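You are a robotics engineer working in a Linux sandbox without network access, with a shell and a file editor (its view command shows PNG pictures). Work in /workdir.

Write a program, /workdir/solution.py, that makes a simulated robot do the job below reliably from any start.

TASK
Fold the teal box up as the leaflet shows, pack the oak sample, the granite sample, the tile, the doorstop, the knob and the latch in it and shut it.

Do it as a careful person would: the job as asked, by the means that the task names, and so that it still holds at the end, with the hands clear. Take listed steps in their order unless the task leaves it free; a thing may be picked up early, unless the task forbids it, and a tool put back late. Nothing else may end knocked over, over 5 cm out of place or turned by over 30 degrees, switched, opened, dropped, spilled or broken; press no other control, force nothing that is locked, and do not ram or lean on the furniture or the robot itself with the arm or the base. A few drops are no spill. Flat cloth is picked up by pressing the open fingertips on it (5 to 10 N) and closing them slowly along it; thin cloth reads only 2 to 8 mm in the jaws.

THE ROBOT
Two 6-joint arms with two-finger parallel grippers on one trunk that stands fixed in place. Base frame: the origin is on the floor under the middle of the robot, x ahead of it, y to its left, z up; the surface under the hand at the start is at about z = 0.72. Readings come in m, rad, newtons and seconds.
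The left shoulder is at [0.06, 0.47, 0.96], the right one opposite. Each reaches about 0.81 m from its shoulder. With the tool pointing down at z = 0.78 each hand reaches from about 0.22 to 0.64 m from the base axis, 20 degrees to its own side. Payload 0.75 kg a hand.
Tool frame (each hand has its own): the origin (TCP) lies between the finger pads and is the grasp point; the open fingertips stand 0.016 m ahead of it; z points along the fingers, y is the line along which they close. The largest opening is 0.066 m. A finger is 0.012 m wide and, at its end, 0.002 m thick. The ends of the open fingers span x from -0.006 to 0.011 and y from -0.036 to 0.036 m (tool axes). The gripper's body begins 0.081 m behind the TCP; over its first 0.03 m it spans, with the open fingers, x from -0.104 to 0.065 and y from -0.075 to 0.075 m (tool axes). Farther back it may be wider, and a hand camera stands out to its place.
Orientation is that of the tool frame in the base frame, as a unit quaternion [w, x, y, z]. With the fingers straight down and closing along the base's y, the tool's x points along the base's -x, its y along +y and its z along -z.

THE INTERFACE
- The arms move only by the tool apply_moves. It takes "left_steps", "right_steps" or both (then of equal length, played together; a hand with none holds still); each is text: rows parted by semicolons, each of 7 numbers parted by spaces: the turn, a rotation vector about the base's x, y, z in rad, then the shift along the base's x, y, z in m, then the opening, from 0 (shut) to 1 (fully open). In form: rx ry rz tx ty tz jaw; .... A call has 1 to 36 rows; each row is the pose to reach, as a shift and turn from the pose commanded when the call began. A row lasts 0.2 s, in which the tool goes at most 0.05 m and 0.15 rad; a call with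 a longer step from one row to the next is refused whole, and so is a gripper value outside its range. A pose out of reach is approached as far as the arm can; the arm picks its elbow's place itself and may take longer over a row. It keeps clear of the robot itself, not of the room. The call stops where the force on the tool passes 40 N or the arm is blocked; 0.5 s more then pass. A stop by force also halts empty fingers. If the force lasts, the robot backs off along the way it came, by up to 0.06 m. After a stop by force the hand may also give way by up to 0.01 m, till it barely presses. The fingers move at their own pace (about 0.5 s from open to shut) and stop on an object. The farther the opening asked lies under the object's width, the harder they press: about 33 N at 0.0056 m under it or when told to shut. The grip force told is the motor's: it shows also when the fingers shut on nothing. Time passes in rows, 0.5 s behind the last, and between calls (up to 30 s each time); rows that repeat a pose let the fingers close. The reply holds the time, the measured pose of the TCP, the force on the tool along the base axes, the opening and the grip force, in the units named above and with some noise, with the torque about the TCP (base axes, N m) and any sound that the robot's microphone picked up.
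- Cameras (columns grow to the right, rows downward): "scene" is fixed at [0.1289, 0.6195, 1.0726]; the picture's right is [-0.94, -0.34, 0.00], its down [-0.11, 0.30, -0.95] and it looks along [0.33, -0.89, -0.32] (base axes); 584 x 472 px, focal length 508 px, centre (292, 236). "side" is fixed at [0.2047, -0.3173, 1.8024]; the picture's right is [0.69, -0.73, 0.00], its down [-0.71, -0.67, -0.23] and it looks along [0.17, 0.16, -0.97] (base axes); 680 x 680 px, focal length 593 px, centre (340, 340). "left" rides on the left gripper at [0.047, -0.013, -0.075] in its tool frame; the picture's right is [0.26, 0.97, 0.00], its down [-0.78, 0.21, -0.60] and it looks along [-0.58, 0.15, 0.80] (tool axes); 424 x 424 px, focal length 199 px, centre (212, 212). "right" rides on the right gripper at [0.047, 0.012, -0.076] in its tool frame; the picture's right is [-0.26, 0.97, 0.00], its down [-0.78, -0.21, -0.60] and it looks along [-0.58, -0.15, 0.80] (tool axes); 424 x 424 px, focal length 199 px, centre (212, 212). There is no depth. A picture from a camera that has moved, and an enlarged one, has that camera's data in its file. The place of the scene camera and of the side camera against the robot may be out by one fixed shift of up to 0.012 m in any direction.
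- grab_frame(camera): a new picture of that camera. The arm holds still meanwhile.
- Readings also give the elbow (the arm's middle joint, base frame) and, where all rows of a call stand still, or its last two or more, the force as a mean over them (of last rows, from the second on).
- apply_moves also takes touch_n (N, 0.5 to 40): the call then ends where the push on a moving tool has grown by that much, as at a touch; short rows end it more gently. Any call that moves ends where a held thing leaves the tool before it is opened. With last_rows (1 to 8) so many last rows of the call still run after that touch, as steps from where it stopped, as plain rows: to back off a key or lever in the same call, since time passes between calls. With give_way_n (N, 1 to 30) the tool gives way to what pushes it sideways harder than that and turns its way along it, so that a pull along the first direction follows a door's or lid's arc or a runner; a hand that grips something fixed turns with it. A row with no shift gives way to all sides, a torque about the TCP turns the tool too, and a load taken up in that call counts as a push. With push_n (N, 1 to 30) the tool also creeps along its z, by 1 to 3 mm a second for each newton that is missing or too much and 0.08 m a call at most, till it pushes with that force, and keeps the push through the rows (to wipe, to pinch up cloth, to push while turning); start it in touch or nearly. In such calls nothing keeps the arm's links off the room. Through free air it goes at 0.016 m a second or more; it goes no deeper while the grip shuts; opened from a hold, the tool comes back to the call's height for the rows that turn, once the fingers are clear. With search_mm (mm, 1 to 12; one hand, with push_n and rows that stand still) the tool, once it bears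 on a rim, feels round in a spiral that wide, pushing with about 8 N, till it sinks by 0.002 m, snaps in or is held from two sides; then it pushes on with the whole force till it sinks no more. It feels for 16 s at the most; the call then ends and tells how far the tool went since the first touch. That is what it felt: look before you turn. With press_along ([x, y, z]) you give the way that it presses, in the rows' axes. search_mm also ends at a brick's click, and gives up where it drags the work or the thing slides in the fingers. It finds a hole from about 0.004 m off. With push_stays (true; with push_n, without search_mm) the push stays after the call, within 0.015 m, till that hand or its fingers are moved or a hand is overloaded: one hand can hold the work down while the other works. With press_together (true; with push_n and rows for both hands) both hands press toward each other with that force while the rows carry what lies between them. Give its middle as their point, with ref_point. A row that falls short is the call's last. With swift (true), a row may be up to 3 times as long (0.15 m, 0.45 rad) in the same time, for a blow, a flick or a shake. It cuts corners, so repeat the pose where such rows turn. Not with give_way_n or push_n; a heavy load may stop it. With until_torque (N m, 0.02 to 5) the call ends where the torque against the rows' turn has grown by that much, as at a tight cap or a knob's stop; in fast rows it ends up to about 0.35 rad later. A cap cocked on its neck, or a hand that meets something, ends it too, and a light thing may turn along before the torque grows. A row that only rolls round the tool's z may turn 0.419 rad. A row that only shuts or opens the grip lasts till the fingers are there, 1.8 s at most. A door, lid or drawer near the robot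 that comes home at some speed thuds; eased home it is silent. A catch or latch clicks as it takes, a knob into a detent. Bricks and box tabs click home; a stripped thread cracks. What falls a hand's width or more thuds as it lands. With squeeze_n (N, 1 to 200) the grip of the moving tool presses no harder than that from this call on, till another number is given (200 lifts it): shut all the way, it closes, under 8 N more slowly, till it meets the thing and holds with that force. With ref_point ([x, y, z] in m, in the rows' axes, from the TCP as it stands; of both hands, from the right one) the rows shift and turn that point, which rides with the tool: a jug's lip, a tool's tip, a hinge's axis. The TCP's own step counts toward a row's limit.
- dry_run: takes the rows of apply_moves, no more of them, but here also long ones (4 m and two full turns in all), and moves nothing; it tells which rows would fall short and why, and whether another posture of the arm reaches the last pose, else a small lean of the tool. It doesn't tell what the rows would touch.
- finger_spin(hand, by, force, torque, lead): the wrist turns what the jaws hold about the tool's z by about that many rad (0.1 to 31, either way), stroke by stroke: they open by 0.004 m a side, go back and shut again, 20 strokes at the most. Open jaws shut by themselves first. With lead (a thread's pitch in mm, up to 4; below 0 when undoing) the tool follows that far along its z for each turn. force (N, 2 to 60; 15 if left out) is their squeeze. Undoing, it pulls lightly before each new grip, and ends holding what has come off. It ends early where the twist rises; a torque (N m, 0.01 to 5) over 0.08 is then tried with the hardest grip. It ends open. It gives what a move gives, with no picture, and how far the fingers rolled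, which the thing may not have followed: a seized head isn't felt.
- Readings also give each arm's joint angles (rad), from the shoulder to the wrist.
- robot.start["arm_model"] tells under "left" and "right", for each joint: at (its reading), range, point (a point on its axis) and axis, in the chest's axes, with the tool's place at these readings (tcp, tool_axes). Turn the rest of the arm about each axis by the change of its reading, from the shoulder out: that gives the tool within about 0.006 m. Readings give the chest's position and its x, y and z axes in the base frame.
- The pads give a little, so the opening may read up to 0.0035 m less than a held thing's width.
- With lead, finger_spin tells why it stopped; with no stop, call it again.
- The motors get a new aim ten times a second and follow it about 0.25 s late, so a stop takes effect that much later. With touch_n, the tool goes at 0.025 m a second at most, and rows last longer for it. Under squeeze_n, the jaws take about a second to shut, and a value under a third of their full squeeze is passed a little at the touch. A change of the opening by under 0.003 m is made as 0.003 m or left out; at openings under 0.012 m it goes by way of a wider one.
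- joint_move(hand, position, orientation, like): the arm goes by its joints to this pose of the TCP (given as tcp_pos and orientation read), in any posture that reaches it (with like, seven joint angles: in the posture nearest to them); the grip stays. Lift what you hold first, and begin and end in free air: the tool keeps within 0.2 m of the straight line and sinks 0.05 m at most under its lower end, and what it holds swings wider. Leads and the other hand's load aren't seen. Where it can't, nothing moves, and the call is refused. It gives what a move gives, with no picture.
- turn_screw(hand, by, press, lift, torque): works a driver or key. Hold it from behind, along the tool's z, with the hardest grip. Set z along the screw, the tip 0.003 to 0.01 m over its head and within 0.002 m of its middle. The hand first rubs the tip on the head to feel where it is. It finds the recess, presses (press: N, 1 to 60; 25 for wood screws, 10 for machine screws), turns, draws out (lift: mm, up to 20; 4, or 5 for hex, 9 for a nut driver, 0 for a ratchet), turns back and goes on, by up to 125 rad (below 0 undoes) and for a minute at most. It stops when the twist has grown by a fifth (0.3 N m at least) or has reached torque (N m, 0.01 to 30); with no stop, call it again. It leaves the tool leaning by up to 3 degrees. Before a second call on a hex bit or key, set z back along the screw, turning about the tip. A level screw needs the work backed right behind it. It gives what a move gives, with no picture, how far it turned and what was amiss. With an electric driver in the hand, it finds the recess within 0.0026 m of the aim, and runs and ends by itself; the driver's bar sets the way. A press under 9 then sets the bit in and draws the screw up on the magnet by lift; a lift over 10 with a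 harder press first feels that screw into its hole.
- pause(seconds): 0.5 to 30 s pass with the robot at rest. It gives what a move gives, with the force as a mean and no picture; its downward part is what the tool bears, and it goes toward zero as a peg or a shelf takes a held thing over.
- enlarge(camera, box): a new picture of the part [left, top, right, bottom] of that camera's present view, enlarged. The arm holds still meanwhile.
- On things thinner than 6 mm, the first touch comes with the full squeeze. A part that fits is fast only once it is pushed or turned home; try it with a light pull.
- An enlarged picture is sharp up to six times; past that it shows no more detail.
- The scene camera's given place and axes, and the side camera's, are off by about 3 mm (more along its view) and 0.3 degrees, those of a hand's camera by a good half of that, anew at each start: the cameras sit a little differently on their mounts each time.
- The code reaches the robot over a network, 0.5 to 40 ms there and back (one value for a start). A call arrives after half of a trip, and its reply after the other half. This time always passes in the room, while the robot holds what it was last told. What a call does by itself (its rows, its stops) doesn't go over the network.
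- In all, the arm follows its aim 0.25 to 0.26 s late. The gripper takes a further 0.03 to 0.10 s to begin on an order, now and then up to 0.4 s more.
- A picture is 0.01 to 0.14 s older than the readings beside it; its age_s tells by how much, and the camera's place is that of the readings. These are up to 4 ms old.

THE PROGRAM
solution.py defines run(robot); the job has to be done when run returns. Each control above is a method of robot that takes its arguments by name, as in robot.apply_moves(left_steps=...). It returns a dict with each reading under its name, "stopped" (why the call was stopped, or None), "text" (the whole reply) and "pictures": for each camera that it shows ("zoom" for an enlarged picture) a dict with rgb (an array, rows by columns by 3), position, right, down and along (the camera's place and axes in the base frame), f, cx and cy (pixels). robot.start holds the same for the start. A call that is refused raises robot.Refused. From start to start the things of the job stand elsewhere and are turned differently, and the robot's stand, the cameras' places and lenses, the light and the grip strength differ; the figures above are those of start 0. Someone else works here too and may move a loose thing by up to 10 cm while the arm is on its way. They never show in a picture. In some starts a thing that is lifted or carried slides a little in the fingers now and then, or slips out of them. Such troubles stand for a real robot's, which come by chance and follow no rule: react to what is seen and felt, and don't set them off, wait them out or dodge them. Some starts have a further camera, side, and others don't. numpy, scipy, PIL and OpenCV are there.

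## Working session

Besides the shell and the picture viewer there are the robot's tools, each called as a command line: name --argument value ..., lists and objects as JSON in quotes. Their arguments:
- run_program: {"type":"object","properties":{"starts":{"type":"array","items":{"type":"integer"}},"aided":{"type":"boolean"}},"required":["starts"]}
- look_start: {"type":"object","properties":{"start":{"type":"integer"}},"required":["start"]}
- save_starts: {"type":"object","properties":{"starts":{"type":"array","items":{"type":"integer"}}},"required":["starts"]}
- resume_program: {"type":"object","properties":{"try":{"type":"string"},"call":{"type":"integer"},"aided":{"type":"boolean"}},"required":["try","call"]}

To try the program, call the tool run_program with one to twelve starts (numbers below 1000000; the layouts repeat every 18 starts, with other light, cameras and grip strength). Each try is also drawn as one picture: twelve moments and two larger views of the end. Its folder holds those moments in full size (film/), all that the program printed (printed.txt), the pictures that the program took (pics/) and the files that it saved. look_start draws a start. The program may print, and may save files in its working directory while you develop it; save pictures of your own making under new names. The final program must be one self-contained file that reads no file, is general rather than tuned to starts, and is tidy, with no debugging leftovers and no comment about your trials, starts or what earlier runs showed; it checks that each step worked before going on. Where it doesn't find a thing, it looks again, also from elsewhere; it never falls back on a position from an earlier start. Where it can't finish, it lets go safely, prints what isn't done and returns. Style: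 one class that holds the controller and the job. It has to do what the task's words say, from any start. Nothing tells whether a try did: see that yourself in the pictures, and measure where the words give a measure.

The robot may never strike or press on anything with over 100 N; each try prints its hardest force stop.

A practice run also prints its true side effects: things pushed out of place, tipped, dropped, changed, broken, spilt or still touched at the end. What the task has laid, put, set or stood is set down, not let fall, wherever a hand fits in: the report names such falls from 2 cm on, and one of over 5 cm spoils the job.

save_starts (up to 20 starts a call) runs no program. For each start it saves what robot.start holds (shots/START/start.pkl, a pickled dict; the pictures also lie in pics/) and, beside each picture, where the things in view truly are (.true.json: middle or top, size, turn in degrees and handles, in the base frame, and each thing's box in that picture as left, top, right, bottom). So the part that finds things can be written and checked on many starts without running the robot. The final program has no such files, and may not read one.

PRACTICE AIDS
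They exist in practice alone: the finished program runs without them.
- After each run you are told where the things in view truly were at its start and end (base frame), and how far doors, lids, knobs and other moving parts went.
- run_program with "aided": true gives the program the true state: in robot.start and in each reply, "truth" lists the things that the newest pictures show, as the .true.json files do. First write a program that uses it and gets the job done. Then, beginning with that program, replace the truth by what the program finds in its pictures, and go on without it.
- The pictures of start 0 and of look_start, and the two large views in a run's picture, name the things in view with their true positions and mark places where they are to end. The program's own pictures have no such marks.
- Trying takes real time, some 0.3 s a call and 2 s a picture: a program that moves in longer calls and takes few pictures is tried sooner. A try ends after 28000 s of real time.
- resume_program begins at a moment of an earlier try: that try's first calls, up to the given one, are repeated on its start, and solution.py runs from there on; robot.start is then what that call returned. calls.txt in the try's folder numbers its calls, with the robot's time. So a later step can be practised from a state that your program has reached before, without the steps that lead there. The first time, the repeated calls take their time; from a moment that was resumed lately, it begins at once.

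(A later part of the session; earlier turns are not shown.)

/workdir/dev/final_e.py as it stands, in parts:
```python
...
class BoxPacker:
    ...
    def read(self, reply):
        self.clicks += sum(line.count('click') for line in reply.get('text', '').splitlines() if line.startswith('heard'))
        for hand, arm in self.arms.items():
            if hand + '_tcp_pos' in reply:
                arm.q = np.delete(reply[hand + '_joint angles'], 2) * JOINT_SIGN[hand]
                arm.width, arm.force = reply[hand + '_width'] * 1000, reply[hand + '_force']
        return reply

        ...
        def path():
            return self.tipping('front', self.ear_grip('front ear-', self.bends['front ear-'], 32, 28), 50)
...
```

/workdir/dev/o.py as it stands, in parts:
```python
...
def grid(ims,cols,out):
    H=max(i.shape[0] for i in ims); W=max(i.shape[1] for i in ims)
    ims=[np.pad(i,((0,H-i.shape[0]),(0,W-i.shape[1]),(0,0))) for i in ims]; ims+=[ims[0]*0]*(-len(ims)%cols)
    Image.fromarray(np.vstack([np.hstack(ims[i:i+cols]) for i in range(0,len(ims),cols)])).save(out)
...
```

run_program --starts '[171,172,173,174,175,176,177,178,179,180]'

```text
start 171: the program ran to its end; ended at 1408 s after 710 calls; force stops 0; side effects: none; picture: runs/111_start171/film.png
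truly, at the start (base frame, m): teal box middle [0.384, -0.353, 0.721], turned -151.0 degrees; oak sample middle [0.293, 0.035, 0.729], turned 102.0 degrees; teal box inside top [0.385, -0.355, 0.723], turned -151.0 degrees; granite sample middle [0.595, -0.075, 0.729], turned 37.0 degrees; tile middle [0.54, 0.15, 0.729], turned -178.0 degrees; doorstop middle [0.435, -0.013, 0.731], turned 130.0 degrees; knob middle [0.291, 0.142, 0.731], turned 3.0 degrees; latch middle [0.59, 0.037, 0.73], turned 172.0 degrees; teal box left side middle [0.49, -0.295, 0.721], turned to 0.0 degrees (shut 90.0, open 0.0); teal box left back ear middle [0.551, -0.404, 0.721], turned to 0.0 degrees (shut 90.0, open 0.0); teal box back wall middle [0.446, -0.464, 0.721], turned to -0.0 degrees (shut 90.0, open 0.0); teal box left front ear middle [0.428, -0.183, 0.721], turned to -0.0 degrees (shut 90.0, open 0.0); sample box leaflet middle [0.749, -0.389, 0.853], turned -87.0 degrees; teal box front wall middle [0.323, -0.243, 0.721], turned to -0.0 degrees (shut 90.0, open 0.0); teal box left lid wing middle [0.603, -0.518, 0.721], turned to 0.0 degrees (shut 90.0, open 0.0); teal box wall top middle [0.309, -0.219, 0.721], turned to -0.0 degrees (shut 90.0, open 0.0)
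truly, at the end (base frame, m): teal box middle [0.337, -0.101, 0.721], turned -172.0 degrees; oak sample middle [0.378, -0.05, 0.732], turned 97.0 degrees; teal box inside top [0.337, -0.103, 0.723], turned -172.0 degrees; granite sample middle [0.297, -0.171, 0.732], turned 99.0 degrees; tile middle [0.281, -0.06, 0.732], turned 97.0 degrees; doorstop middle [0.398, -0.152, 0.734], turned 98.0 degrees; knob middle [0.39, -0.103, 0.734], turned 133.0 degrees; latch middle [0.337, -0.098, 0.733], turned 98.0 degrees; teal box right back ear middle [0.282, -0.208, 0.746], turned to 89.7 degrees (shut 90.0, open 0.0); teal box back wall middle [0.351, -0.201, 0.746], turned to 90.1 degrees (shut 90.0, open 0.0); teal box left back ear middle [0.419, -0.188, 0.746], turned to 89.7 degrees (shut 90.0, open 0.0); teal box lid middle [0.337, -0.106, 0.767], turned to 91.9 degrees (shut 90.0, open 0.0); teal box right lid wing middle [0.246, -0.116, 0.748], turned to 90.4 degrees (shut 90.0, open 0.0); teal box right side middle [0.241, -0.115, 0.746], turned to 89.4 degrees (shut 90.0, open 0.0); teal box left lid wing middle [0.428, -0.09, 0.748], turned to 89.8 degrees (shut 90.0, open 0.0)
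truly, parts that move: teal box left side turns from 90 (shut) to 0 (open) degrees: 0 at the start, -0.4 to 140.3 on the way, 89.1 at the end; teal box left back ear turns from 90 (shut) to 0 (open) degrees: 0 at the start, -9.4 to 158.2 on the way, 89.7 at the end; teal box back wall turns from 90 (shut) to 0 (open) degrees: -0 at the start, -0.7 to 90.1 on the way, 90.1 at the end; teal box left front ear turns from 90 (shut) to 0 (open) degrees: -0 at the start, -11.1 to 157.7 on the way, 89.6 at the end; teal box front wall turns from 90 (shut) to 0 (open) degrees: -0 at the start, -1 to 90.5 on the way, 89.4 at the end; teal box left lid wing turns from 90 (shut) to 0 (open) degrees: 0 at the start, -1.6 to 150.9 on the way, 89.8 at the end; teal box wall top turns from 90 (shut) to 0 (open) degrees: -0 at the start, -0.2 to 99.8 on the way, 88.8 at the end; teal box inner wall turns from 90 (shut) to 0 (open) degrees: 0 at the start, 0 to 108.8 on the way, 90.4 at the end
The box is folded, packed and shut.

start 172: the program ran to its end; ended at 1451 s after 761 calls; force stops 0; side effects: none; picture: runs/111_start172/film.png
truly, at the start (base frame, m): teal box middle [0.432, -0.243, 0.721], turned 157.0 degrees; oak sample middle [0.431, 0.028, 0.729], turned -38.0 degrees; teal box inside top [0.431, -0.244, 0.723], turned 157.0 degrees; granite sample middle [0.464, 0.131, 0.729], turned 172.0 degrees; tile middle [0.595, 0.255, 0.729], turned 10.0 degrees; doorstop middle [0.317, 0.102, 0.731], turned -146.0 degrees; knob middle [0.385, 0.285, 0.731], turned -137.0 degrees; latch middle [0.639, 0.092, 0.73], turned 44.0 degrees; teal box right front ear middle [0.371, -0.078, 0.721], turned to -0.0 degrees (shut 90.0, open 0.0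); teal box right side middle [0.32, -0.195, 0.721], turned to 0.0 degrees (shut 90.0, open 0.0); teal box front wall middle [0.481, -0.127, 0.721], turned to -0.0 degrees (shut 90.0, open 0.0); teal box wall top middle [0.492, -0.101, 0.721], turned to -0.0 degrees (shut 90.0, open 0.0); teal box inner wall middle [0.503, -0.076, 0.721], turned to 0.0 degrees (shut 90.0, open 0.0); teal box right back ear middle [0.271, -0.31, 0.721], turned to 0.0 degrees (shut 90.0, open 0.0); teal box back wall middle [0.382, -0.359, 0.721], turned to -0.0 degrees (shut 90.0, open 0.0); teal box left front ear middle [0.593, -0.173, 0.721], turned to -0.0 degrees (shut 90.0, open 0.0)
truly, at the end (base frame, m): teal box middle [0.382, -0.103, 0.721], turned -166.0 degrees; oak sample middle [0.35, -0.156, 0.732], turned -76.0 degrees; teal box inside top [0.383, -0.104, 0.723], turned -166.0 degrees; granite sample middle [0.418, -0.048, 0.732], turned 105.0 degrees; tile middle [0.326, -0.069, 0.732], turned -77.0 degrees; doorstop middle [0.448, -0.145, 0.734], turned 89.0 degrees; knob middle [0.437, -0.1, 0.734], turned -32.0 degrees; latch middle [0.381, -0.095, 0.733], turned -75.0 degrees; teal box right back ear middle [0.339, -0.215, 0.746], turned to 90.3 degrees (shut 90.0, open 0.0); teal box back wall middle [0.407, -0.201, 0.746], turned to 90.1 degrees (shut 90.0, open 0.0); teal box left back ear middle [0.473, -0.181, 0.746], turned to 90.3 degrees (shut 90.0, open 0.0); teal box right lid wing middle [0.293, -0.127, 0.748], turned to 89.1 degrees (shut 90.0, open 0.0); teal box right side middle [0.289, -0.126, 0.746], turned to 89.4 degrees (shut 90.0, open 0.0); teal box lid middle [0.384, -0.107, 0.767], turned to 91.8 degrees (shut 90.0, open 0.0)
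truly, parts that move: teal box right front ear turns from 90 (shut) to 0 (open) degrees: -0 at the start, -6.4 to 157.1 on the way, 89.6 at the end; teal box right side turns from 90 (shut) to 0 (open) degrees: 0 at the start, -0.1 to 138.5 on the way, 89.4 at the end; teal box front wall turns from 90 (shut) to 0 (open) degrees: -0 at the start, -4.3 to 90.9 on the way, 89.4 at the end; teal box wall top turns from 90 (shut) to 0 (open) degrees: -0 at the start, -0.2 to 102.3 on the way, 89 at the end; teal box inner wall turns from 90 (shut) to 0 (open) degrees: 0 at the start, 0 to 108.7 on the way, 90.1 at the end; teal box right back ear turns from 90 (shut) to 0 (open) degrees: 0 at the start, -6.2 to 157.4 on the way, 90.3 at the end; teal box back wall turns from 90 (shut) to 0 (open) degrees: -0 at the start, -0.9 to 90.1 on the way, 90.1 at the end; teal box left front ear turns from 90 (shut) to 0 (open) degrees: -0 at the start, -6.4 to 155.6 on the way, 89.6 at the end
The box is folded, packed and shut.

start 173: the program ran to its end; ended at 83 s after 38 calls; force stops 0; side effects: none; picture: runs/111_start173/film.png
truly, at the start (base frame, m): teal box middle [0.365, -0.251, 0.721], turned 151.0 degrees; oak sample middle [0.39, 0.074, 0.729], turned 87.0 degrees; teal box inside top [0.364, -0.253, 0.723], turned 151.0 degrees; granite sample middle [0.578, -0.038, 0.729], turned -91.0 degrees; tile middle [0.417, 0.19, 0.729], turned -106.0 degrees; doorstop middle [0.28, 0.011, 0.731], turned 17.0 degrees; knob middle [0.53, 0.16, 0.731], turned 85.0 degrees; latch middle [0.268, 0.098, 0.73], turned 92.0 degrees; teal box left side middle [0.472, -0.309, 0.721], turned to 0.0 degrees (shut 90.0, open 0.0); teal box front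 wall middle [0.426, -0.14, 0.721], turned to -0.0 degrees (shut 90.0, open 0.0); teal box left front ear middle [0.532, -0.197, 0.721], turned to -0.0 degrees (shut 90.0, open 0.0); teal box back wall middle [0.305, -0.362, 0.721], turned to -0.0 degrees (shut 90.0, open 0.0); teal box wall top middle [0.439, -0.116, 0.721], turned to -0.0 degrees (shut 90.0, open 0.0); teal box left back ear middle [0.411, -0.419, 0.721], turned to 0.0 degrees (shut 90.0, open 0.0); teal box right side middle [0.259, -0.193, 0.721], turned to 0.0 degrees (shut 90.0, open 0.0); teal box inner wall middle [0.452, -0.092, 0.721], turned to 0.0 degrees (shut 90.0, open 0.0)
truly, at the end (base frame, m): teal box middle [0.365, -0.251, 0.721], turned 151.0 degrees; oak sample middle [0.39, 0.074, 0.729], turned 87.0 degrees; teal box inside top [0.364, -0.253, 0.723], turned 151.0 degrees; granite sample middle [0.578, -0.038, 0.729], turned -91.0 degrees; tile middle [0.417, 0.19, 0.729], turned -106.0 degrees; doorstop middle [0.28, 0.011, 0.731], turned 17.0 degrees; knob middle [0.53, 0.16, 0.731], turned 85.0 degrees; latch middle [0.268, 0.098, 0.73], turned 92.0 degrees; teal box back wall middle [0.305, -0.362, 0.721], turned to -0.0 degrees (shut 90.0, open 0.0); teal box lid middle [0.247, -0.468, 0.721], turned to 0.0 degrees (shut 90.0, open 0.0); teal box left lid wing middle [0.343, -0.524, 0.721], turned to 0.0 degrees (shut 90.0, open 0.0); teal box left back ear middle [0.411, -0.419, 0.721], turned to 0.0 degrees (shut 90.0, open 0.0); teal box right lid wing middle [0.147, -0.418, 0.721], turned to 0.0 degrees (shut 90.0, open 0.0); teal box right back ear middle [0.199, -0.303, 0.721], turned to 0.0 degrees (shut 90.0, open 0.0); teal box lid flap middle [0.191, -0.57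, 0.721], turned to 0.0 degrees (shut 90.0, open 0.0); teal box left side middle [0.472, -0.309, 0.721], turned to 0.0 degrees (shut 90.0, open 0.0)
truly, parts that move: teal box left side turns from 90 (shut) to 0 (open) degrees: 0 at the start, 0 to 0 on the way, 0 at the end; teal box front wall turns from 90 (shut) to 0 (open) degrees: -0 at the start, -0 to -0 on the way, -0 at the end; teal box left front ear turns from 90 (shut) to 0 (open) degrees: -0 at the start, -0 to -0 on the way, -0 at the end; teal box back wall turns from 90 (shut) to 0 (open) degrees: -0 at the start, -0 to -0 on the way, -0 at the end; teal box wall top turns from 90 (shut) to 0 (open) degrees: -0 at the start, -0 to -0 on the way, -0 at the end; teal box left back ear turns from 90 (shut) to 0 (open) degrees: 0 at the start, 0 to 0 on the way, 0 at the end; teal box right side turns from 90 (shut) to 0 (open) degrees: 0 at the start, 0 to 0 on the way, 0 at the end; teal box inner wall turns from 90 (shut) to 0 (open) degrees: 0 at the start, 0 to 0 on the way, 0 at the end
Not done (the left hand does not make out the blank): the box is neither folded up nor shut; not packed: oak sample, granite sample, tile, doorstop, knob, latch.

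start 174: the program ran to its end; ended at 1465 s after 787 calls; force stops 0; side effects: none; picture: runs/111_start174/film.png
truly, at the start (base frame, m): teal box middle [0.439, -0.276, 0.721], turned 171.0 degrees; oak sample middle [0.517, -0.016, 0.729], turned 8.0 degrees; teal box inside top [0.439, -0.278, 0.723], turned 171.0 degrees; granite sample middle [0.381, 0.088, 0.729], turned 100.0 degrees; tile middle [0.59, 0.135, 0.729], turned 67.0 degrees; doorstop middle [0.272, 0.023, 0.731], turned -35.0 degrees; knob middle [0.4, 0.257, 0.731], turned 57.0 degrees; latch middle [0.299, 0.173, 0.73], turned 3.0 degrees; teal box right front ear middle [0.34, -0.131, 0.721], turned to -0.0 degrees (shut 90.0, open 0.0); teal box right side middle [0.32, -0.257, 0.721], turned to 0.0 degrees (shut 90.0, open 0.0); teal box front wall middle [0.46, -0.152, 0.721], turned to -0.0 degrees (shut 90.0, open 0.0); teal box wall top middle [0.464, -0.124, 0.721], turned to -0.0 degrees (shut 90.0, open 0.0); teal box inner wall middle [0.469, -0.097, 0.721], turned to 0.0 degrees (shut 90.0, open 0.0); teal box right back ear middle [0.3, -0.381, 0.721], turned to 0.0 degrees (shut 90.0, open 0.0); teal box back wall middle [0.419, -0.401, 0.721], turned to -0.0 degrees (shut 90.0, open 0.0); teal box left front ear middle [0.579, -0.17, 0.721], turned to -0.0 degrees (shut 90.0, open 0.0)
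truly, at the end (base frame, m): teal box middle [0.337, -0.111, 0.721], turned -173.0 degrees; oak sample middle [0.297, -0.176, 0.732], turned 97.0 degrees; teal box inside top [0.337, -0.113, 0.723], turned -173.0 degrees; granite sample middle [0.28, -0.073, 0.732], turned -83.0 degrees; tile middle [0.38, -0.056, 0.732], turned 88.0 degrees; doorstop middle [0.389, -0.16, 0.734], turned 53.0 degrees; knob middle [0.39, -0.114, 0.734], turned -173.0 degrees; latch middle [0.34, -0.114, 0.733], turned 96.0 degrees; teal box right back ear middle [0.279, -0.217, 0.746], turned to 89.5 degrees (shut 90.0, open 0.0); teal box back wall middle [0.349, -0.213, 0.746], turned to 87.3 degrees (shut 90.0, open 0.0); teal box left back ear middle [0.417, -0.201, 0.746], turned to 89.5 degrees (shut 90.0, open 0.0); teal box lid middle [0.338, -0.119, 0.773], turned to 91.4 degrees (shut 90.0, open 0.0); teal box right lid wing middle [0.246, -0.125, 0.753], turned to 89.9 degrees (shut 90.0, open 0.0); teal box right side middle [0.241, -0.122, 0.746], turned to 89.4 degrees (shut 90.0, open 0.0)
truly, parts that move: teal box right front ear turns from 90 (shut) to 0 (open) degrees: -0 at the start, -6.4 to 158 on the way, 89.6 at the end; teal box right side turns from 90 (shut) to 0 (open) degrees: 0 at the start, -0.2 to 138.7 on the way, 89.4 at the end; teal box front wall turns from 90 (shut) to 0 (open) degrees: -0 at the start, -2.3 to 90.5 on the way, 89.4 at the end; teal box wall top turns from 90 (shut) to 0 (open) degrees: -0 at the start, -0.2 to 100.9 on the way, 88.9 at the end; teal box inner wall turns from 90 (shut) to 0 (open) degrees: 0 at the start, 0 to 108.9 on the way, 90.2 at the end; teal box right back ear turns from 90 (shut) to 0 (open) degrees: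 0 at the start, -6.8 to 157.6 on the way, 89.5 at the end; teal box back wall turns from 90 (shut) to 0 (open) degrees: -0 at the start, -1 to 87.3 on the way, 87.3 at the end; teal box left front ear turns from 90 (shut) to 0 (open) degrees: -0 at the start, -8 to 156.1 on the way, 89.6 at the end
tip ear did not work: the ear slid out from between the fingers
turn ears did not work: the box is not where it was
The box is folded, packed and shut.

start 175: the program ran to its end; ended at 1414 s after 723 calls; force stops 0; side effects: none; picture: runs/111_start175/film.png
truly, at the start (base frame, m): teal box middle [0.326, -0.14, 0.721], turned 173.0 degrees; oak sample middle [0.314, 0.245, 0.729], turned -37.0 degrees; teal box inside top [0.326, -0.141, 0.723], turned 173.0 degrees; granite sample middle [0.413, 0.164, 0.729], turned 97.0 degrees; tile middle [0.571, 0.258, 0.729], turned 13.0 degrees; doorstop middle [0.332, 0.104, 0.731], turned -41.0 degrees; knob middle [0.638, 0.171, 0.731], turned -11.0 degrees; latch middle [0.508, 0.18, 0.73], turned -174.0 degrees; teal box front wall middle [0.341, -0.014, 0.721], turned to -0.0 degrees (shut 90.0, open 0.0); teal box wall top middle [0.344, 0.014, 0.721], turned to -0.0 degrees (shut 90.0, open 0.0); teal box inner wall middle [0.347, 0.041, 0.721], turned to 0.0 degrees (shut 90.0, open 0.0); teal box left side middle [0.446, -0.154, 0.721], turned to 0.0 degrees (shut 90.0, open 0.0); teal box left front ear middle [0.461, -0.027, 0.721], turned to -0.0 degrees (shut 90.0, open 0.0); teal box right side middle [0.206, -0.125, 0.721], turned to 0.0 degrees (shut 90.0, open 0.0); teal box right front ear middle [0.221, 0.001, 0.721], turned to -0.0 degrees (shut 90.0, open 0.0); teal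 box back wall middle [0.311, -0.265, 0.721], turned to -0.0 degrees (shut 90.0, open 0.0)
truly, at the end (base frame, m): teal box middle [0.354, -0.105, 0.721], turned -162.0 degrees; oak sample middle [0.323, -0.173, 0.732], turned -72.0 degrees; teal box inside top [0.354, -0.107, 0.723], turned -162.0 degrees; granite sample middle [0.386, -0.048, 0.732], turned 109.0 degrees; tile middle [0.293, -0.077, 0.732], turned -73.0 degrees; doorstop middle [0.423, -0.144, 0.734], turned -163.0 degrees; knob middle [0.409, -0.098, 0.734], turned -45.0 degrees; latch middle [0.355, -0.115, 0.733], turned 110.0 degrees; teal box right back ear middle [0.318, -0.22, 0.746], turned to 89.7 degrees (shut 90.0, open 0.0); teal box back wall middle [0.385, -0.202, 0.746], turned to 90.2 degrees (shut 90.0, open 0.0); teal box left back ear middle [0.45, -0.177, 0.746], turned to 89.7 degrees (shut 90.0, open 0.0); teal box right lid wing middle [0.267, -0.136, 0.748], turned to 88.7 degrees (shut 90.0, open 0.0); teal box right side middle [0.262, -0.135, 0.746], turned to 89.4 degrees (shut 90.0, open 0.0); teal box lid middle [0.355, -0.11, 0.767], turned to 91.7 degrees (shut 90.0, open 0.0)
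truly, parts that move: teal box front wall turns from 90 (shut) to 0 (open) degrees: -0 at the start, -2.3 to 91 on the way, 89.4 at the end; teal box wall top turns from 90 (shut) to 0 (open) degrees: -0 at the start, -0.1 to 97.9 on the way, 89 at the end; teal box inner wall turns from 90 (shut) to 0 (open) degrees: 0 at the start, -1.3 to 109 on the way, 90.1 at the end; teal box left side turns from 90 (shut) to 0 (open) degrees: 0 at the start, -0.1 to 139.6 on the way, 89.1 at the end; teal box left front ear turns from 90 (shut) to 0 (open) degrees: -0 at the start, -7.6 to 157.1 on the way, 89.6 at the end; teal box right side turns from 90 (shut) to 0 (open) degrees: 0 at the start, -0.1 to 138.4 on the way, 89.4 at the end; teal box right front ear turns from 90 (shut) to 0 (open) degrees: -0 at the start, -5.8 to 156.4 on the way, 89.6 at the end; teal box back wall turns from 90 (shut) to 0 (open) degrees: -0 at the start, -6.7 to 90.2 on the way, 90.2 at the end
tip ear did not work: stopped in row 3 (right hand): the held thing left the tool; the commanded pose is now the measured one
raise front did not work: the box is not where it was
The box is folded, packed and shut.

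start 176: the program ran to its end; ended at 1329 s after 685 calls; force stops 0; side effects: none; picture: runs/111_start176/film.png
truly, at the start (base frame, m): teal box middle [0.434, -0.181, 0.721], turned 165.0 degrees; oak sample middle [0.413, 0.267, 0.729], turned -163.0 degrees; teal box inside top [0.433, -0.183, 0.723], turned 165.0 degrees; granite sample middle [0.392, 0.109, 0.729], turned -40.0 degrees; tile middle [0.658, 0.203, 0.729], turned -133.0 degrees; doorstop middle [0.255, 0.069, 0.731], turned -8.0 degrees; knob middle [0.419, 0.196, 0.731], turned -73.0 degrees; latch middle [0.272, 0.233, 0.73], turned 16.0 degrees; teal box right side middle [0.316, -0.15, 0.721], turned to 0.0 degrees (shut 90.0, open 0.0); teal box right front ear middle [0.349, -0.027, 0.721], turned to -0.0 degrees (shut 90.0, open 0.0); teal box right back ear middle [0.285, -0.272, 0.721], turned to 0.0 degrees (shut 90.0, open 0.0); teal box front wall middle [0.466, -0.059, 0.721], turned to -0.0 degrees (shut 90.0, open 0.0); teal box wall top middle [0.473, -0.032, 0.721], turned to -0.0 degrees (shut 90.0, open 0.0); teal box inner wall middle [0.48, -0.006, 0.721], turned to 0.0 degrees (shut 90.0, open 0.0); teal box back wall middle [0.401, -0.303, 0.721], turned to -0.0 degrees (shut 90.0, open 0.0); teal box left side middle [0.551, -0.212, 0.721], turned to 0.0 degrees (shut 90.0, open 0.0)
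truly, at the end (base frame, m): teal box middle [0.341, -0.097, 0.721], turned -172.0 degrees; oak sample middle [0.382, -0.05, 0.732], turned 97.0 degrees; teal box inside top [0.341, -0.099, 0.723], turned -172.0 degrees; granite sample middle [0.283, -0.059, 0.732], turned -82.0 degrees; tile middle [0.304, -0.164, 0.732], turned 100.0 degrees; doorstop middle [0.398, -0.151, 0.734], turned 90.0 degrees; knob middle [0.398, -0.105, 0.734], turned 25.0 degrees; latch middle [0.345, -0.11, 0.733], turned 100.0 degrees; teal box right back ear middle [0.286, -0.204, 0.746], turned to 89.7 degrees (shut 90.0, open 0.0); teal box back wall middle [0.355, -0.198, 0.746], turned to 90.2 degrees (shut 90.0, open 0.0); teal box left back ear middle [0.423, -0.185, 0.746], turned to 89.7 degrees (shut 90.0, open 0.0); teal box lid middle [0.341, -0.102, 0.767], turned to 91.8 degrees (shut 90.0, open 0.0); teal box right lid wing middle [0.25, -0.112, 0.748], turned to 90.2 degrees (shut 90.0, open 0.0); teal box right side middle [0.245, -0.111, 0.746], turned to 89.4 degrees (shut 90.0, open 0.0)
truly, parts that move: teal box right side turns from 90 (shut) to 0 (open) degrees: 0 at the start, -0.1 to 138.3 on the way, 89.4 at the end; teal box right front ear turns from 90 (shut) to 0 (open) degrees: -0 at the start, -5.7 to 158 on the way, 89.6 at the end; teal box right back ear turns from 90 (shut) to 0 (open) degrees: 0 at the start, -6.2 to 157.4 on the way, 89.7 at the end; teal box front wall turns from 90 (shut) to 0 (open) degrees: -0 at the start, -1.3 to 90.7 on the way, 89.4 at the end; teal box wall top turns from 90 (shut) to 0 (open) degrees: -0 at the start, -0.2 to 107.8 on the way, 89.9 at the end; teal box inner wall turns from 90 (shut) to 0 (open)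 degrees: 0 at the start, 0 to 111.7 on the way, 89.2 at the end; teal box back wall turns from 90 (shut) to 0 (open) degrees: -0 at the start, -1.2 to 90.2 on the way, 90.2 at the end; teal box left side turns from 90 (shut) to 0 (open) degrees: 0 at the start, -0.2 to 139.9 on the way, 89.1 at the end
tip ear did not work: stopped in row 3 (right hand): the held thing left the tool; the commanded pose is now the measured one
The box is folded, packed and shut.

start 177: the program ran to its end; ended at 1539 s after 787 calls; force stops 0; side effects: none; picture: runs/111_start177/film.png
truly, at the start (base frame, m): teal box middle [0.31, -0.242, 0.721], turned 179.0 degrees; oak sample middle [0.21, 0.167, 0.729], turned 132.0 degrees; teal box inside top [0.31, -0.243, 0.723], turned 179.0 degrees; granite sample middle [0.458, 0.077, 0.729], turned -84.0 degrees; tile middle [0.44, -0.022, 0.729], turned -170.0 degrees; doorstop middle [0.232, 0.008, 0.731], turned -86.0 degrees; knob middle [0.569, 0.004, 0.731], turned -165.0 degrees; latch middle [0.503, -0.203, 0.73], turned 68.0 degrees; teal box left side middle [0.431, -0.244, 0.721], turned to 0.0 degrees (shut 90.0, open 0.0); teal box front wall middle [0.313, -0.115, 0.721], turned to -0.0 degrees (shut 90.0, open 0.0); teal box left front ear middle [0.434, -0.117, 0.721], turned to -0.0 degrees (shut 90.0, open 0.0); teal box wall top middle [0.313, -0.088, 0.721], turned to -0.0 degrees (shut 90.0, open 0.0); teal box inner wall middle [0.314, -0.06, 0.721], turned to 0.0 degrees (shut 90.0, open 0.0); teal box back wall middle [0.307, -0.368, 0.721], turned to -0.0 degrees (shut 90.0, open 0.0); teal box right side middle [0.189, -0.239, 0.721], turned to 0.0 degrees (shut 90.0,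 open 0.0); teal box left back ear middle [0.428, -0.37, 0.721], turned to 0.0 degrees (shut 90.0, open 0.0)
truly, at the end (base frame, m): teal box middle [0.403, -0.147, 0.721], turned -172.0 degrees; oak sample middle [0.361, -0.204, 0.732], turned -82.0 degrees; teal box inside top [0.403, -0.148, 0.723], turned -172.0 degrees; granite sample middle [0.347, -0.113, 0.732], turned 97.0 degrees; tile middle [0.445, -0.097, 0.732], turned -82.0 degrees; doorstop middle [0.463, -0.202, 0.734], turned 42.0 degrees; knob middle [0.456, -0.151, 0.734], turned -127.0 degrees; latch middle [0.404, -0.157, 0.733], turned 99.0 degrees; teal box right back ear middle [0.347, -0.253, 0.746], turned to 89.6 degrees (shut 90.0, open 0.0); teal box back wall middle [0.416, -0.248, 0.746], turned to 89.7 degrees (shut 90.0, open 0.0); teal box right lid wing middle [0.312, -0.161, 0.748], turned to 88.7 degrees (shut 90.0, open 0.0); teal box left back ear middle [0.484, -0.235, 0.746], turned to 89.6 degrees (shut 90.0, open 0.0); teal box right side middle [0.307, -0.16, 0.746], turned to 89.4 degrees (shut 90.0, open 0.0); teal box lid middle [0.403, -0.152, 0.767], turned to 92.3 degrees (shut 90.0, open 0.0); teal box left lid wing middle [0.495, -0.137, 0.748], turned to 89.3 degrees (shut 90.0, open 0.0); teal box left side middle [0.499, -0.134, 0.746], turned to 89.4 degrees (shut 90.0, open 0.0)
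truly, parts that move: teal box left side turns from 90 (shut) to 0 (open) degrees: 0 at the start, -0.1 to 138.9 on the way, 89.4 at the end; teal box front wall turns from 90 (shut) to 0 (open) degrees: -0 at the start, -2.3 to 90.5 on the way, 89.4 at the end; teal box left front ear turns from 90 (shut) to 0 (open) degrees: -0 at the start, -7 to 159 on the way, 89.6 at the end; teal box wall top turns from 90 (shut) to 0 (open) degrees: -0 at the start, -0.2 to 103.5 on the way, 89 at the end; teal box inner wall turns from 90 (shut) to 0 (open) degrees: 0 at the start, 0 to 108.8 on the way, 90.1 at the end; teal box back wall turns from 90 (shut) to 0 (open) degrees: -0 at the start, -0.7 to 89.7 on the way, 89.7 at the end; teal box right side turns from 90 (shut) to 0 (open) degrees: 0 at the start, -0.9 to 137.9 on the way, 89.4 at the end; teal box left back ear turns from 90 (shut) to 0 (open) degrees: 0 at the start, -6.8 to 158.5 on the way, 89.6 at the end
turn ears did not work: there is no room for the right hand
The box is folded, packed and shut.

start 178: the program ran to its end; ended at 1381 s after 710 calls; force stops 0; side effects: none; picture: runs/111_start178/film.png
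truly, at the start (base frame, m): teal box middle [0.396, -0.306, 0.721], turned -173.0 degrees; oak sample middle [0.448, 0.24, 0.729], turned -105.0 degrees; teal box inside top [0.396, -0.308, 0.723], turned -173.0 degrees; granite sample middle [0.538, 0.023, 0.729], turned 152.0 degrees; tile middle [0.602, 0.108, 0.729], turned 159.0 degrees; doorstop middle [0.269, 0.156, 0.731], turned -161.0 degrees; knob middle [0.438, 0.008, 0.731], turned 64.0 degrees; latch middle [0.454, 0.1, 0.73], turned -173.0 degrees; teal box left side middle [0.516, -0.292, 0.721], turned to 0.0 degrees (shut 90.0, open 0.0); teal box left back ear middle [0.531, -0.417, 0.721], turned to 0.0 degrees (shut 90.0, open 0.0); teal box back wall middle [0.41, -0.432, 0.721], turned to -0.0 degrees (shut 90.0, open 0.0); teal box left front ear middle [0.502, -0.166, 0.721], turned to -0.0 degrees (shut 90.0, open 0.0); teal box front wall middle [0.382, -0.181, 0.721], turned to -0.0 degrees (shut 90.0, open 0.0); teal box wall top middle [0.378, -0.153, 0.721], turned to -0.0 degrees (shut 90.0, open 0.0); sample box leaflet middle [0.731, -0.294, 0.853], turned -96.0 degrees; teal box right side middle [0.276, -0.32, 0.721], turned to 0.0 degrees (shut 90.0, open 0.0)
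truly, at the end (base frame, m): teal box middle [0.375, -0.117, 0.721], turned -171.0 degrees; oak sample middle [0.317, -0.084, 0.732], turned 98.0 degrees; teal box inside top [0.375, -0.118, 0.723], turned -171.0 degrees; granite sample middle [0.336, -0.176, 0.732], turned 100.0 degrees; tile middle [0.416, -0.068, 0.732], turned 100.0 degrees; doorstop middle [0.436, -0.169, 0.734], turned -31.0 degrees; knob middle [0.427, -0.125, 0.734], turned -107.0 degrees; latch middle [0.379, -0.12, 0.733], turned 100.0 degrees; teal box right back ear middle [0.322, -0.225, 0.746], turned to 89.6 degrees (shut 90.0, open 0.0); teal box back wall middle [0.391, -0.217, 0.746], turned to 89.9 degrees (shut 90.0, open 0.0); teal box left back ear middle [0.459, -0.203, 0.746], turned to 89.6 degrees (shut 90.0, open 0.0); teal box right lid wing middle [0.284, -0.134, 0.748], turned to 89.0 degrees (shut 90.0, open 0.0); teal box lid middle [0.376, -0.122, 0.767], turned to 92.1 degrees (shut 90.0, open 0.0); teal box right side middle [0.28, -0.132, 0.746], turned to 89.4 degrees (shut 90.0, open 0.0)
truly, parts that move: teal box left side turns from 90 (shut) to 0 (open) degrees: 0 at the start, 0 to 139.8 on the way, 89.1 at the end; teal box left back ear turns from 90 (shut) to 0 (open) degrees: 0 at the start, -8.3 to 159.4 on the way, 89.6 at the end; teal box back wall turns from 90 (shut) to 0 (open) degrees: -0 at the start, -0.8 to 89.9 on the way, 89.9 at the end; teal box left front ear turns from 90 (shut) to 0 (open) degrees: -0 at the start, -9.6 to 158.4 on the way, 89.6 at the end; teal box front wall turns from 90 (shut) to 0 (open) degrees: -0 at the start, -0.3 to 90.9 on the way, 89.4 at the end; teal box wall top turns from 90 (shut) to 0 (open) degrees: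 -0 at the start, -0.1 to 98.8 on the way, 88.4 at the end; teal box right side turns from 90 (shut) to 0 (open) degrees: 0 at the start, -0.1 to 138.6 on the way, 89.4 at the end; teal box right front ear turns from 90 (shut) to 0 (open) degrees: -0 at the start, -6.5 to 157.9 on the way, 89.6 at the end
tip ear did not work: the ear slid out from between the fingers
The box is folded, packed and shut.

start 179: the program ran to its end; ended at 1429 s after 741 calls; force stops 0; side effects: none; picture: runs/111_start179/film.png
truly, at the start (base frame, m): teal box middle [0.519, -0.284, 0.721], turned 178.0 degrees; oak sample middle [0.415, -0.027, 0.729], turned 165.0 degrees; teal box inside top [0.519, -0.286, 0.723], turned 178.0 degrees; granite sample middle [0.42, 0.156, 0.729], turned -56.0 degrees; tile middle [0.591, 0.223, 0.729], turned 135.0 degrees; doorstop middle [0.422, 0.05, 0.731], turned 51.0 degrees; knob middle [0.64, 0.118, 0.731], turned 144.0 degrees; latch middle [0.532, 0.132, 0.73], turned -165.0 degrees; teal box right front ear middle [0.403, -0.151, 0.721], turned to -0.0 degrees (shut 90.0, open 0.0); teal box right side middle [0.398, -0.279, 0.721], turned to 0.0 degrees (shut 90.0, open 0.0); teal box front wall middle [0.524, -0.158, 0.721], turned to 0.0 degrees (shut 90.0, open 0.0); teal box wall top middle [0.525, -0.13, 0.721], turned to 0.0 degrees (shut 90.0, open 0.0); teal box inner wall middle [0.526, -0.102, 0.721], turned to 0.0 degrees (shut 90.0, open 0.0); teal box right back ear middle [0.393, -0.404, 0.722], turned to 0.0 degrees (shut 90.0, open 0.0); teal box left front ear middle [0.645, -0.162, 0.722], turned to 0.0 degrees (shut 90.0, open 0.0); teal box back wall middle [0.514, -0.41, 0.721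], turned to -0.0 degrees (shut 90.0, open 0.0)
truly, at the end (base frame, m): teal box middle [0.405, -0.162, 0.721], turned -178.0 degrees; oak sample middle [0.357, -0.22, 0.732], turned -88.0 degrees; teal box inside top [0.405, -0.163, 0.723], turned -178.0 degrees; granite sample middle [0.454, -0.117, 0.732], turned -86.0 degrees; tile middle [0.355, -0.119, 0.732], turned 94.0 degrees; doorstop middle [0.457, -0.214, 0.734], turned 156.0 degrees; knob middle [0.455, -0.172, 0.734], turned 98.0 degrees; latch middle [0.407, -0.173, 0.733], turned 92.0 degrees; teal box right back ear middle [0.339, -0.262, 0.746], turned to 90.4 degrees (shut 90.0, open 0.0); teal box back wall middle [0.408, -0.264, 0.746], turned to 87.5 degrees (shut 90.0, open 0.0); teal box left back ear middle [0.477, -0.257, 0.746], turned to 90.5 degrees (shut 90.0, open 0.0); teal box lid middle [0.405, -0.169, 0.772], turned to 91.5 degrees (shut 90.0, open 0.0); teal box right lid wing middle [0.312, -0.168, 0.753], turned to 88.8 degrees (shut 90.0, open 0.0); teal box right side middle [0.308, -0.165, 0.746], turned to 89.4 degrees (shut 90.0, open 0.0); teal box left lid wing middle [0.497, -0.162, 0.753], turned to 88.8 degrees (shut 90.0, open 0.0); teal box left side middle [0.501, -0.158, 0.746], turned to 89.4 degrees (shut 90.0, open 0.0)
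truly, parts that move: teal box right front ear turns from 90 (shut) to 0 (open) degrees: -0 at the start, -6 to 158.1 on the way, 89.6 at the end; teal box right side turns from 90 (shut) to 0 (open) degrees: 0 at the start, -0.9 to 138.3 on the way, 89.4 at the end; teal box front wall turns from 90 (shut) to 0 (open) degrees: 0 at the start, -0.1 to 90.5 on the way, 89.4 at the end; teal box wall top turns from 90 (shut) to 0 (open) degrees: 0 at the start, -0.1 to 98.2 on the way, 86.1 at the end; teal box inner wall turns from 90 (shut) to 0 (open) degrees: 0 at the start, 0 to 108.9 on the way, 93.1 at the end; teal box right back ear turns from 90 (shut) to 0 (open) degrees: 0 at the start, -5.9 to 157.7 on the way, 90.4 at the end; teal box left front ear turns from 90 (shut) to 0 (open) degrees: 0 at the start, -7.5 to 157.9 on the way, 89.6 at the end; teal box back wall turns from 90 (shut) to 0 (open) degrees: -0 at the start, -0.8 to 87.5 on the way, 87.5 at the end
The box is folded, packed and shut.

start 180: the program ran to its end; ended at 1506 s after 769 calls; force stops 0; side effects: none; picture: runs/111_start180/film.png
truly, at the start (base frame, m): teal box middle [0.379, -0.295, 0.721], turned 168.0 degrees; oak sample middle [0.353, 0.124, 0.729], turned -48.0 degrees; teal box inside top [0.378, -0.296, 0.723], turned 168.0 degrees; granite sample middle [0.447, 0.144, 0.729], turned -120.0 degrees; tile middle [0.473, 0.002, 0.729], turned -15.0 degrees; doorstop middle [0.322, -0.051, 0.731], turned 122.0 degrees; knob middle [0.556, -0.05, 0.731], turned 93.0 degrees; latch middle [0.618, 0.115, 0.73], turned -141.0 degrees; teal box right front ear middle [0.287, -0.145, 0.721], turned to -0.0 degrees (shut 90.0, open 0.0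); teal box front wall middle [0.405, -0.171, 0.721], turned to -0.0 degrees (shut 90.0, open 0.0); teal box wall top middle [0.411, -0.144, 0.721], turned to -0.0 degrees (shut 90.0, open 0.0); teal box inner wall middle [0.417, -0.117, 0.721], turned to 0.0 degrees (shut 90.0, open 0.0); teal box right side middle [0.26, -0.269, 0.721], turned to 0.0 degrees (shut 90.0, open 0.0); teal box left front ear middle [0.524, -0.196, 0.721], turned to -0.0 degrees (shut 90.0, open 0.0); teal box left side middle [0.497, -0.32, 0.721], turned to 0.0 degrees (shut 90.0, open 0.0); teal box right back ear middle [0.234, -0.392, 0.721], turned to 0.0 degrees (shut 90.0, open 0.0)
truly, at the end (base frame, m): teal box middle [0.341, -0.109, 0.721], turned -172.0 degrees; oak sample middle [0.301, -0.167, 0.732], turned 96.0 degrees; teal box inside top [0.342, -0.11, 0.723], turned -172.0 degrees; granite sample middle [0.383, -0.062, 0.732], turned 100.0 degrees; doorstop middle [0.397, -0.159, 0.734], turned 168.0 degrees; knob middle [0.391, -0.116, 0.734], turned 123.0 degrees; latch middle [0.347, -0.12, 0.733], turned 98.0 degrees; teal box right back ear middle [0.286, -0.215, 0.746], turned to 90.2 degrees (shut 90.0, open 0.0); teal box back wall middle [0.355, -0.209, 0.746], turned to 90.4 degrees (shut 90.0, open 0.0); teal box left back ear middle [0.423, -0.196, 0.746], turned to 90.0 degrees (shut 90.0, open 0.0); teal box lid middle [0.342, -0.113, 0.767], turned to 91.6 degrees (shut 90.0, open 0.0); teal box right lid wing middle [0.25, -0.123, 0.748], turned to 89.6 degrees (shut 90.0, open 0.0); teal box right side middle [0.245, -0.122, 0.746], turned to 89.4 degrees (shut 90.0, open 0.0)
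truly, parts that move: teal box right front ear turns from 90 (shut) to 0 (open) degrees: -0 at the start, -7 to 158.4 on the way, 89.6 at the end; teal box front wall turns from 90 (shut) to 0 (open) degrees: -0 at the start, -3.2 to 90.8 on the way, 89.4 at the end; teal box wall top turns from 90 (shut) to 0 (open) degrees: -0 at the start, -0.1 to 101.4 on the way, 88.8 at the end; teal box inner wall turns from 90 (shut) to 0 (open) degrees: 0 at the start, 0 to 108.9 on the way, 90.4 at the end; teal box right side turns from 90 (shut) to 0 (open) degrees: 0 at the start, -0.5 to 138.9 on the way, 89.4 at the end; teal box left front ear turns from 90 (shut) to 0 (open) degrees: -0 at the start, -8.1 to 156.3 on the way, 89.6 at the end; teal box left side turns from 90 (shut) to 0 (open) degrees: 0 at the start, -0.2 to 139.3 on the way, 89.3 at the end; teal box right back ear turns from 90 (shut) to 0 (open) degrees: 0 at the start, -6.8 to 158.1 on the way, 90.2 at the end
roll in did not work: the left hand holds 0.0 mm
pack did not work: stopped in row 9 (left hand): the held thing left the tool; the commanded pose is now the measured one
The box is folded, packed and shut.
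```

```bash
cd /workdir/dev; cat ends.py; python3 ends.py 111; cp /tmp/a.png /tmp/b.png; python3 - <<'E'
exec(open('/workdir/dev/o.py').read())
key=lambda f:int(os.path.basename(f).split('_')[0])
p=sorted(glob.glob('/workdir/runs/111_start173/pics/*left.png'),key=key)[1:]
grid([cv2.resize(np.array(Image.open(f).convert('RGB')),(360,360),interpolation=cv2.INTER_AREA) for f in p],3,'/tmp/a.png')
E
./mk dev "tip_ear"
```

```text
"""ends.py RUN: montage of the shut boxes in the last film frames"""
import sys,glob,cv2,numpy as np
tiles=[]
for d in sorted(glob.glob('/workdir/runs/%s*'%sys.argv[1])):
    im=cv2.imread(sorted(glob.glob(d+'/film/*.png'))[-1]); hsv=cv2.cvtColor(im,cv2.COLOR_BGR2HSV)
    m=((hsv[...,0]>75)&(hsv[...,0]<100)&(hsv[...,1]>90)).astype('uint8'); m[:im.shape[0]//3]=0
    n,l,s,c=cv2.connectedComponentsWithStats(cv2.morphologyEx(m,cv2.MORPH_CLOSE,np.ones((7,7))))
    x,y=c[1+s[1:,4].argmax()].astype(int); im=cv2.copyMakeBorder(im,90,90,90,90,0)
    t=cv2.resize(im[y+30:y+150,x:x+180],None,fx=2.2,fy=2.2,interpolation=cv2.INTER_CUBIC)
    cv2.putText(t,d.split('start')[-1],(4,20),0,0.7,(0,0,255),2); tiles.append(t)
while len(tiles)%4: tiles.append(tiles[0]*0)
cv2.imwrite('/tmp/a.png',np.vstack([np.hstack(tiles[i:i+4]) for i in range(0,len(tiles),4)]))
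```

View /tmp/a.png

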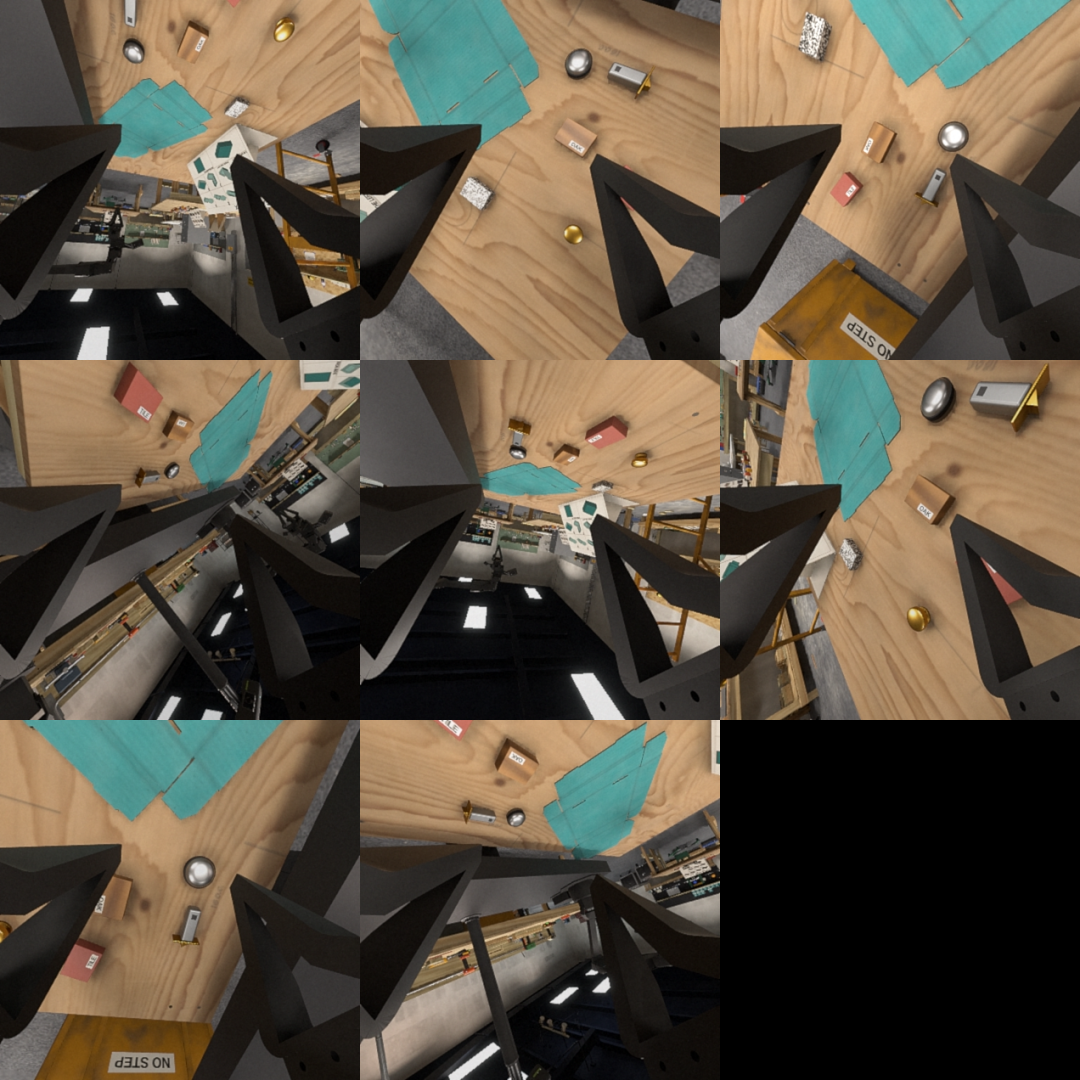

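run_program --starts '[173]' --aided true

```text
start 173: the program ran to its end; ended at 90 s after 44 calls; force stops 0; side effects: none; picture: runs/112_start173/film.png
truly, at the start (base frame, m): teal box middle [0.365, -0.251, 0.721], turned 151.0 degrees; oak sample middle [0.39, 0.074, 0.729], turned 87.0 degrees; teal box inside top [0.364, -0.253, 0.723], turned 151.0 degrees; granite sample middle [0.578, -0.038, 0.729], turned -91.0 degrees; tile middle [0.417, 0.19, 0.729], turned -106.0 degrees; doorstop middle [0.28, 0.011, 0.731], turned 17.0 degrees; knob middle [0.53, 0.16, 0.731], turned 85.0 degrees; latch middle [0.268, 0.098, 0.73], turned 92.0 degrees; teal box left side middle [0.472, -0.309, 0.721], turned to 0.0 degrees (shut 90.0, open 0.0); teal box front wall middle [0.426, -0.14, 0.721], turned to -0.0 degrees (shut 90.0, open 0.0); teal box left front ear middle [0.532, -0.197, 0.721], turned to -0.0 degrees (shut 90.0, open 0.0); teal box back wall middle [0.305, -0.362, 0.721], turned to -0.0 degrees (shut 90.0, open 0.0); teal box wall top middle [0.439, -0.116, 0.721], turned to -0.0 degrees (shut 90.0, open 0.0); teal box left back ear middle [0.411, -0.419, 0.721], turned to 0.0 degrees (shut 90.0, open 0.0); teal box right side middle [0.259, -0.193, 0.721], turned to 0.0 degrees (shut 90.0, open 0.0); teal box inner wall middle [0.452, -0.092, 0.721], turned to 0.0 degrees (shut 90.0, open 0.0)
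truly, at the end (base frame, m): teal box middle [0.365, -0.251, 0.721], turned 151.0 degrees; oak sample middle [0.39, 0.074, 0.729], turned 87.0 degrees; teal box inside top [0.364, -0.253, 0.723], turned 151.0 degrees; granite sample middle [0.578, -0.038, 0.729], turned -91.0 degrees; tile middle [0.417, 0.19, 0.729], turned -106.0 degrees; doorstop middle [0.28, 0.011, 0.731], turned 17.0 degrees; knob middle [0.53, 0.16, 0.731], turned 85.0 degrees; latch middle [0.268, 0.098, 0.73], turned 92.0 degrees; teal box back wall middle [0.305, -0.362, 0.721], turned to -0.0 degrees (shut 90.0, open 0.0); teal box lid middle [0.247, -0.468, 0.721], turned to 0.0 degrees (shut 90.0, open 0.0); teal box left lid wing middle [0.343, -0.524, 0.721], turned to 0.0 degrees (shut 90.0, open 0.0); teal box left back ear middle [0.411, -0.419, 0.721], turned to 0.0 degrees (shut 90.0, open 0.0); teal box right lid wing middle [0.147, -0.418, 0.721], turned to 0.0 degrees (shut 90.0, open 0.0); teal box right back ear middle [0.199, -0.303, 0.721], turned to 0.0 degrees (shut 90.0, open 0.0); teal box lid flap middle [0.191, -0.57, 0.721], turned to 0.0 degrees (shut 90.0, open 0.0); teal box left side middle [0.472, -0.309, 0.721], turned to 0.0 degrees (shut 90.0, open 0.0)
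truly, parts that move: teal box left side turns from 90 (shut) to 0 (open) degrees: 0 at the start, 0 to 0 on the way, 0 at the end; teal box front wall turns from 90 (shut) to 0 (open) degrees: -0 at the start, -0 to -0 on the way, -0 at the end; teal box left front ear turns from 90 (shut) to 0 (open) degrees: -0 at the start, -0 to -0 on the way, -0 at the end; teal box back wall turns from 90 (shut) to 0 (open) degrees: -0 at the start, -0 to -0 on the way, -0 at the end; teal box wall top turns from 90 (shut) to 0 (open) degrees: -0 at the start, -0 to -0 on the way, -0 at the end; teal box left back ear turns from 90 (shut) to 0 (open) degrees: 0 at the start, 0 to 0 on the way, 0 at the end; teal box right side turns from 90 (shut) to 0 (open) degrees: 0 at the start, 0 to 0 on the way, 0 at the end; teal box inner wall turns from 90 (shut) to 0 (open) degrees: 0 at the start, 0 to 0 on the way, 0 at the end
44 END calls 44 t 0 cpu 9 {} front -0 back -0 lid 0 tuck 0 w+ 0 w- 0
```

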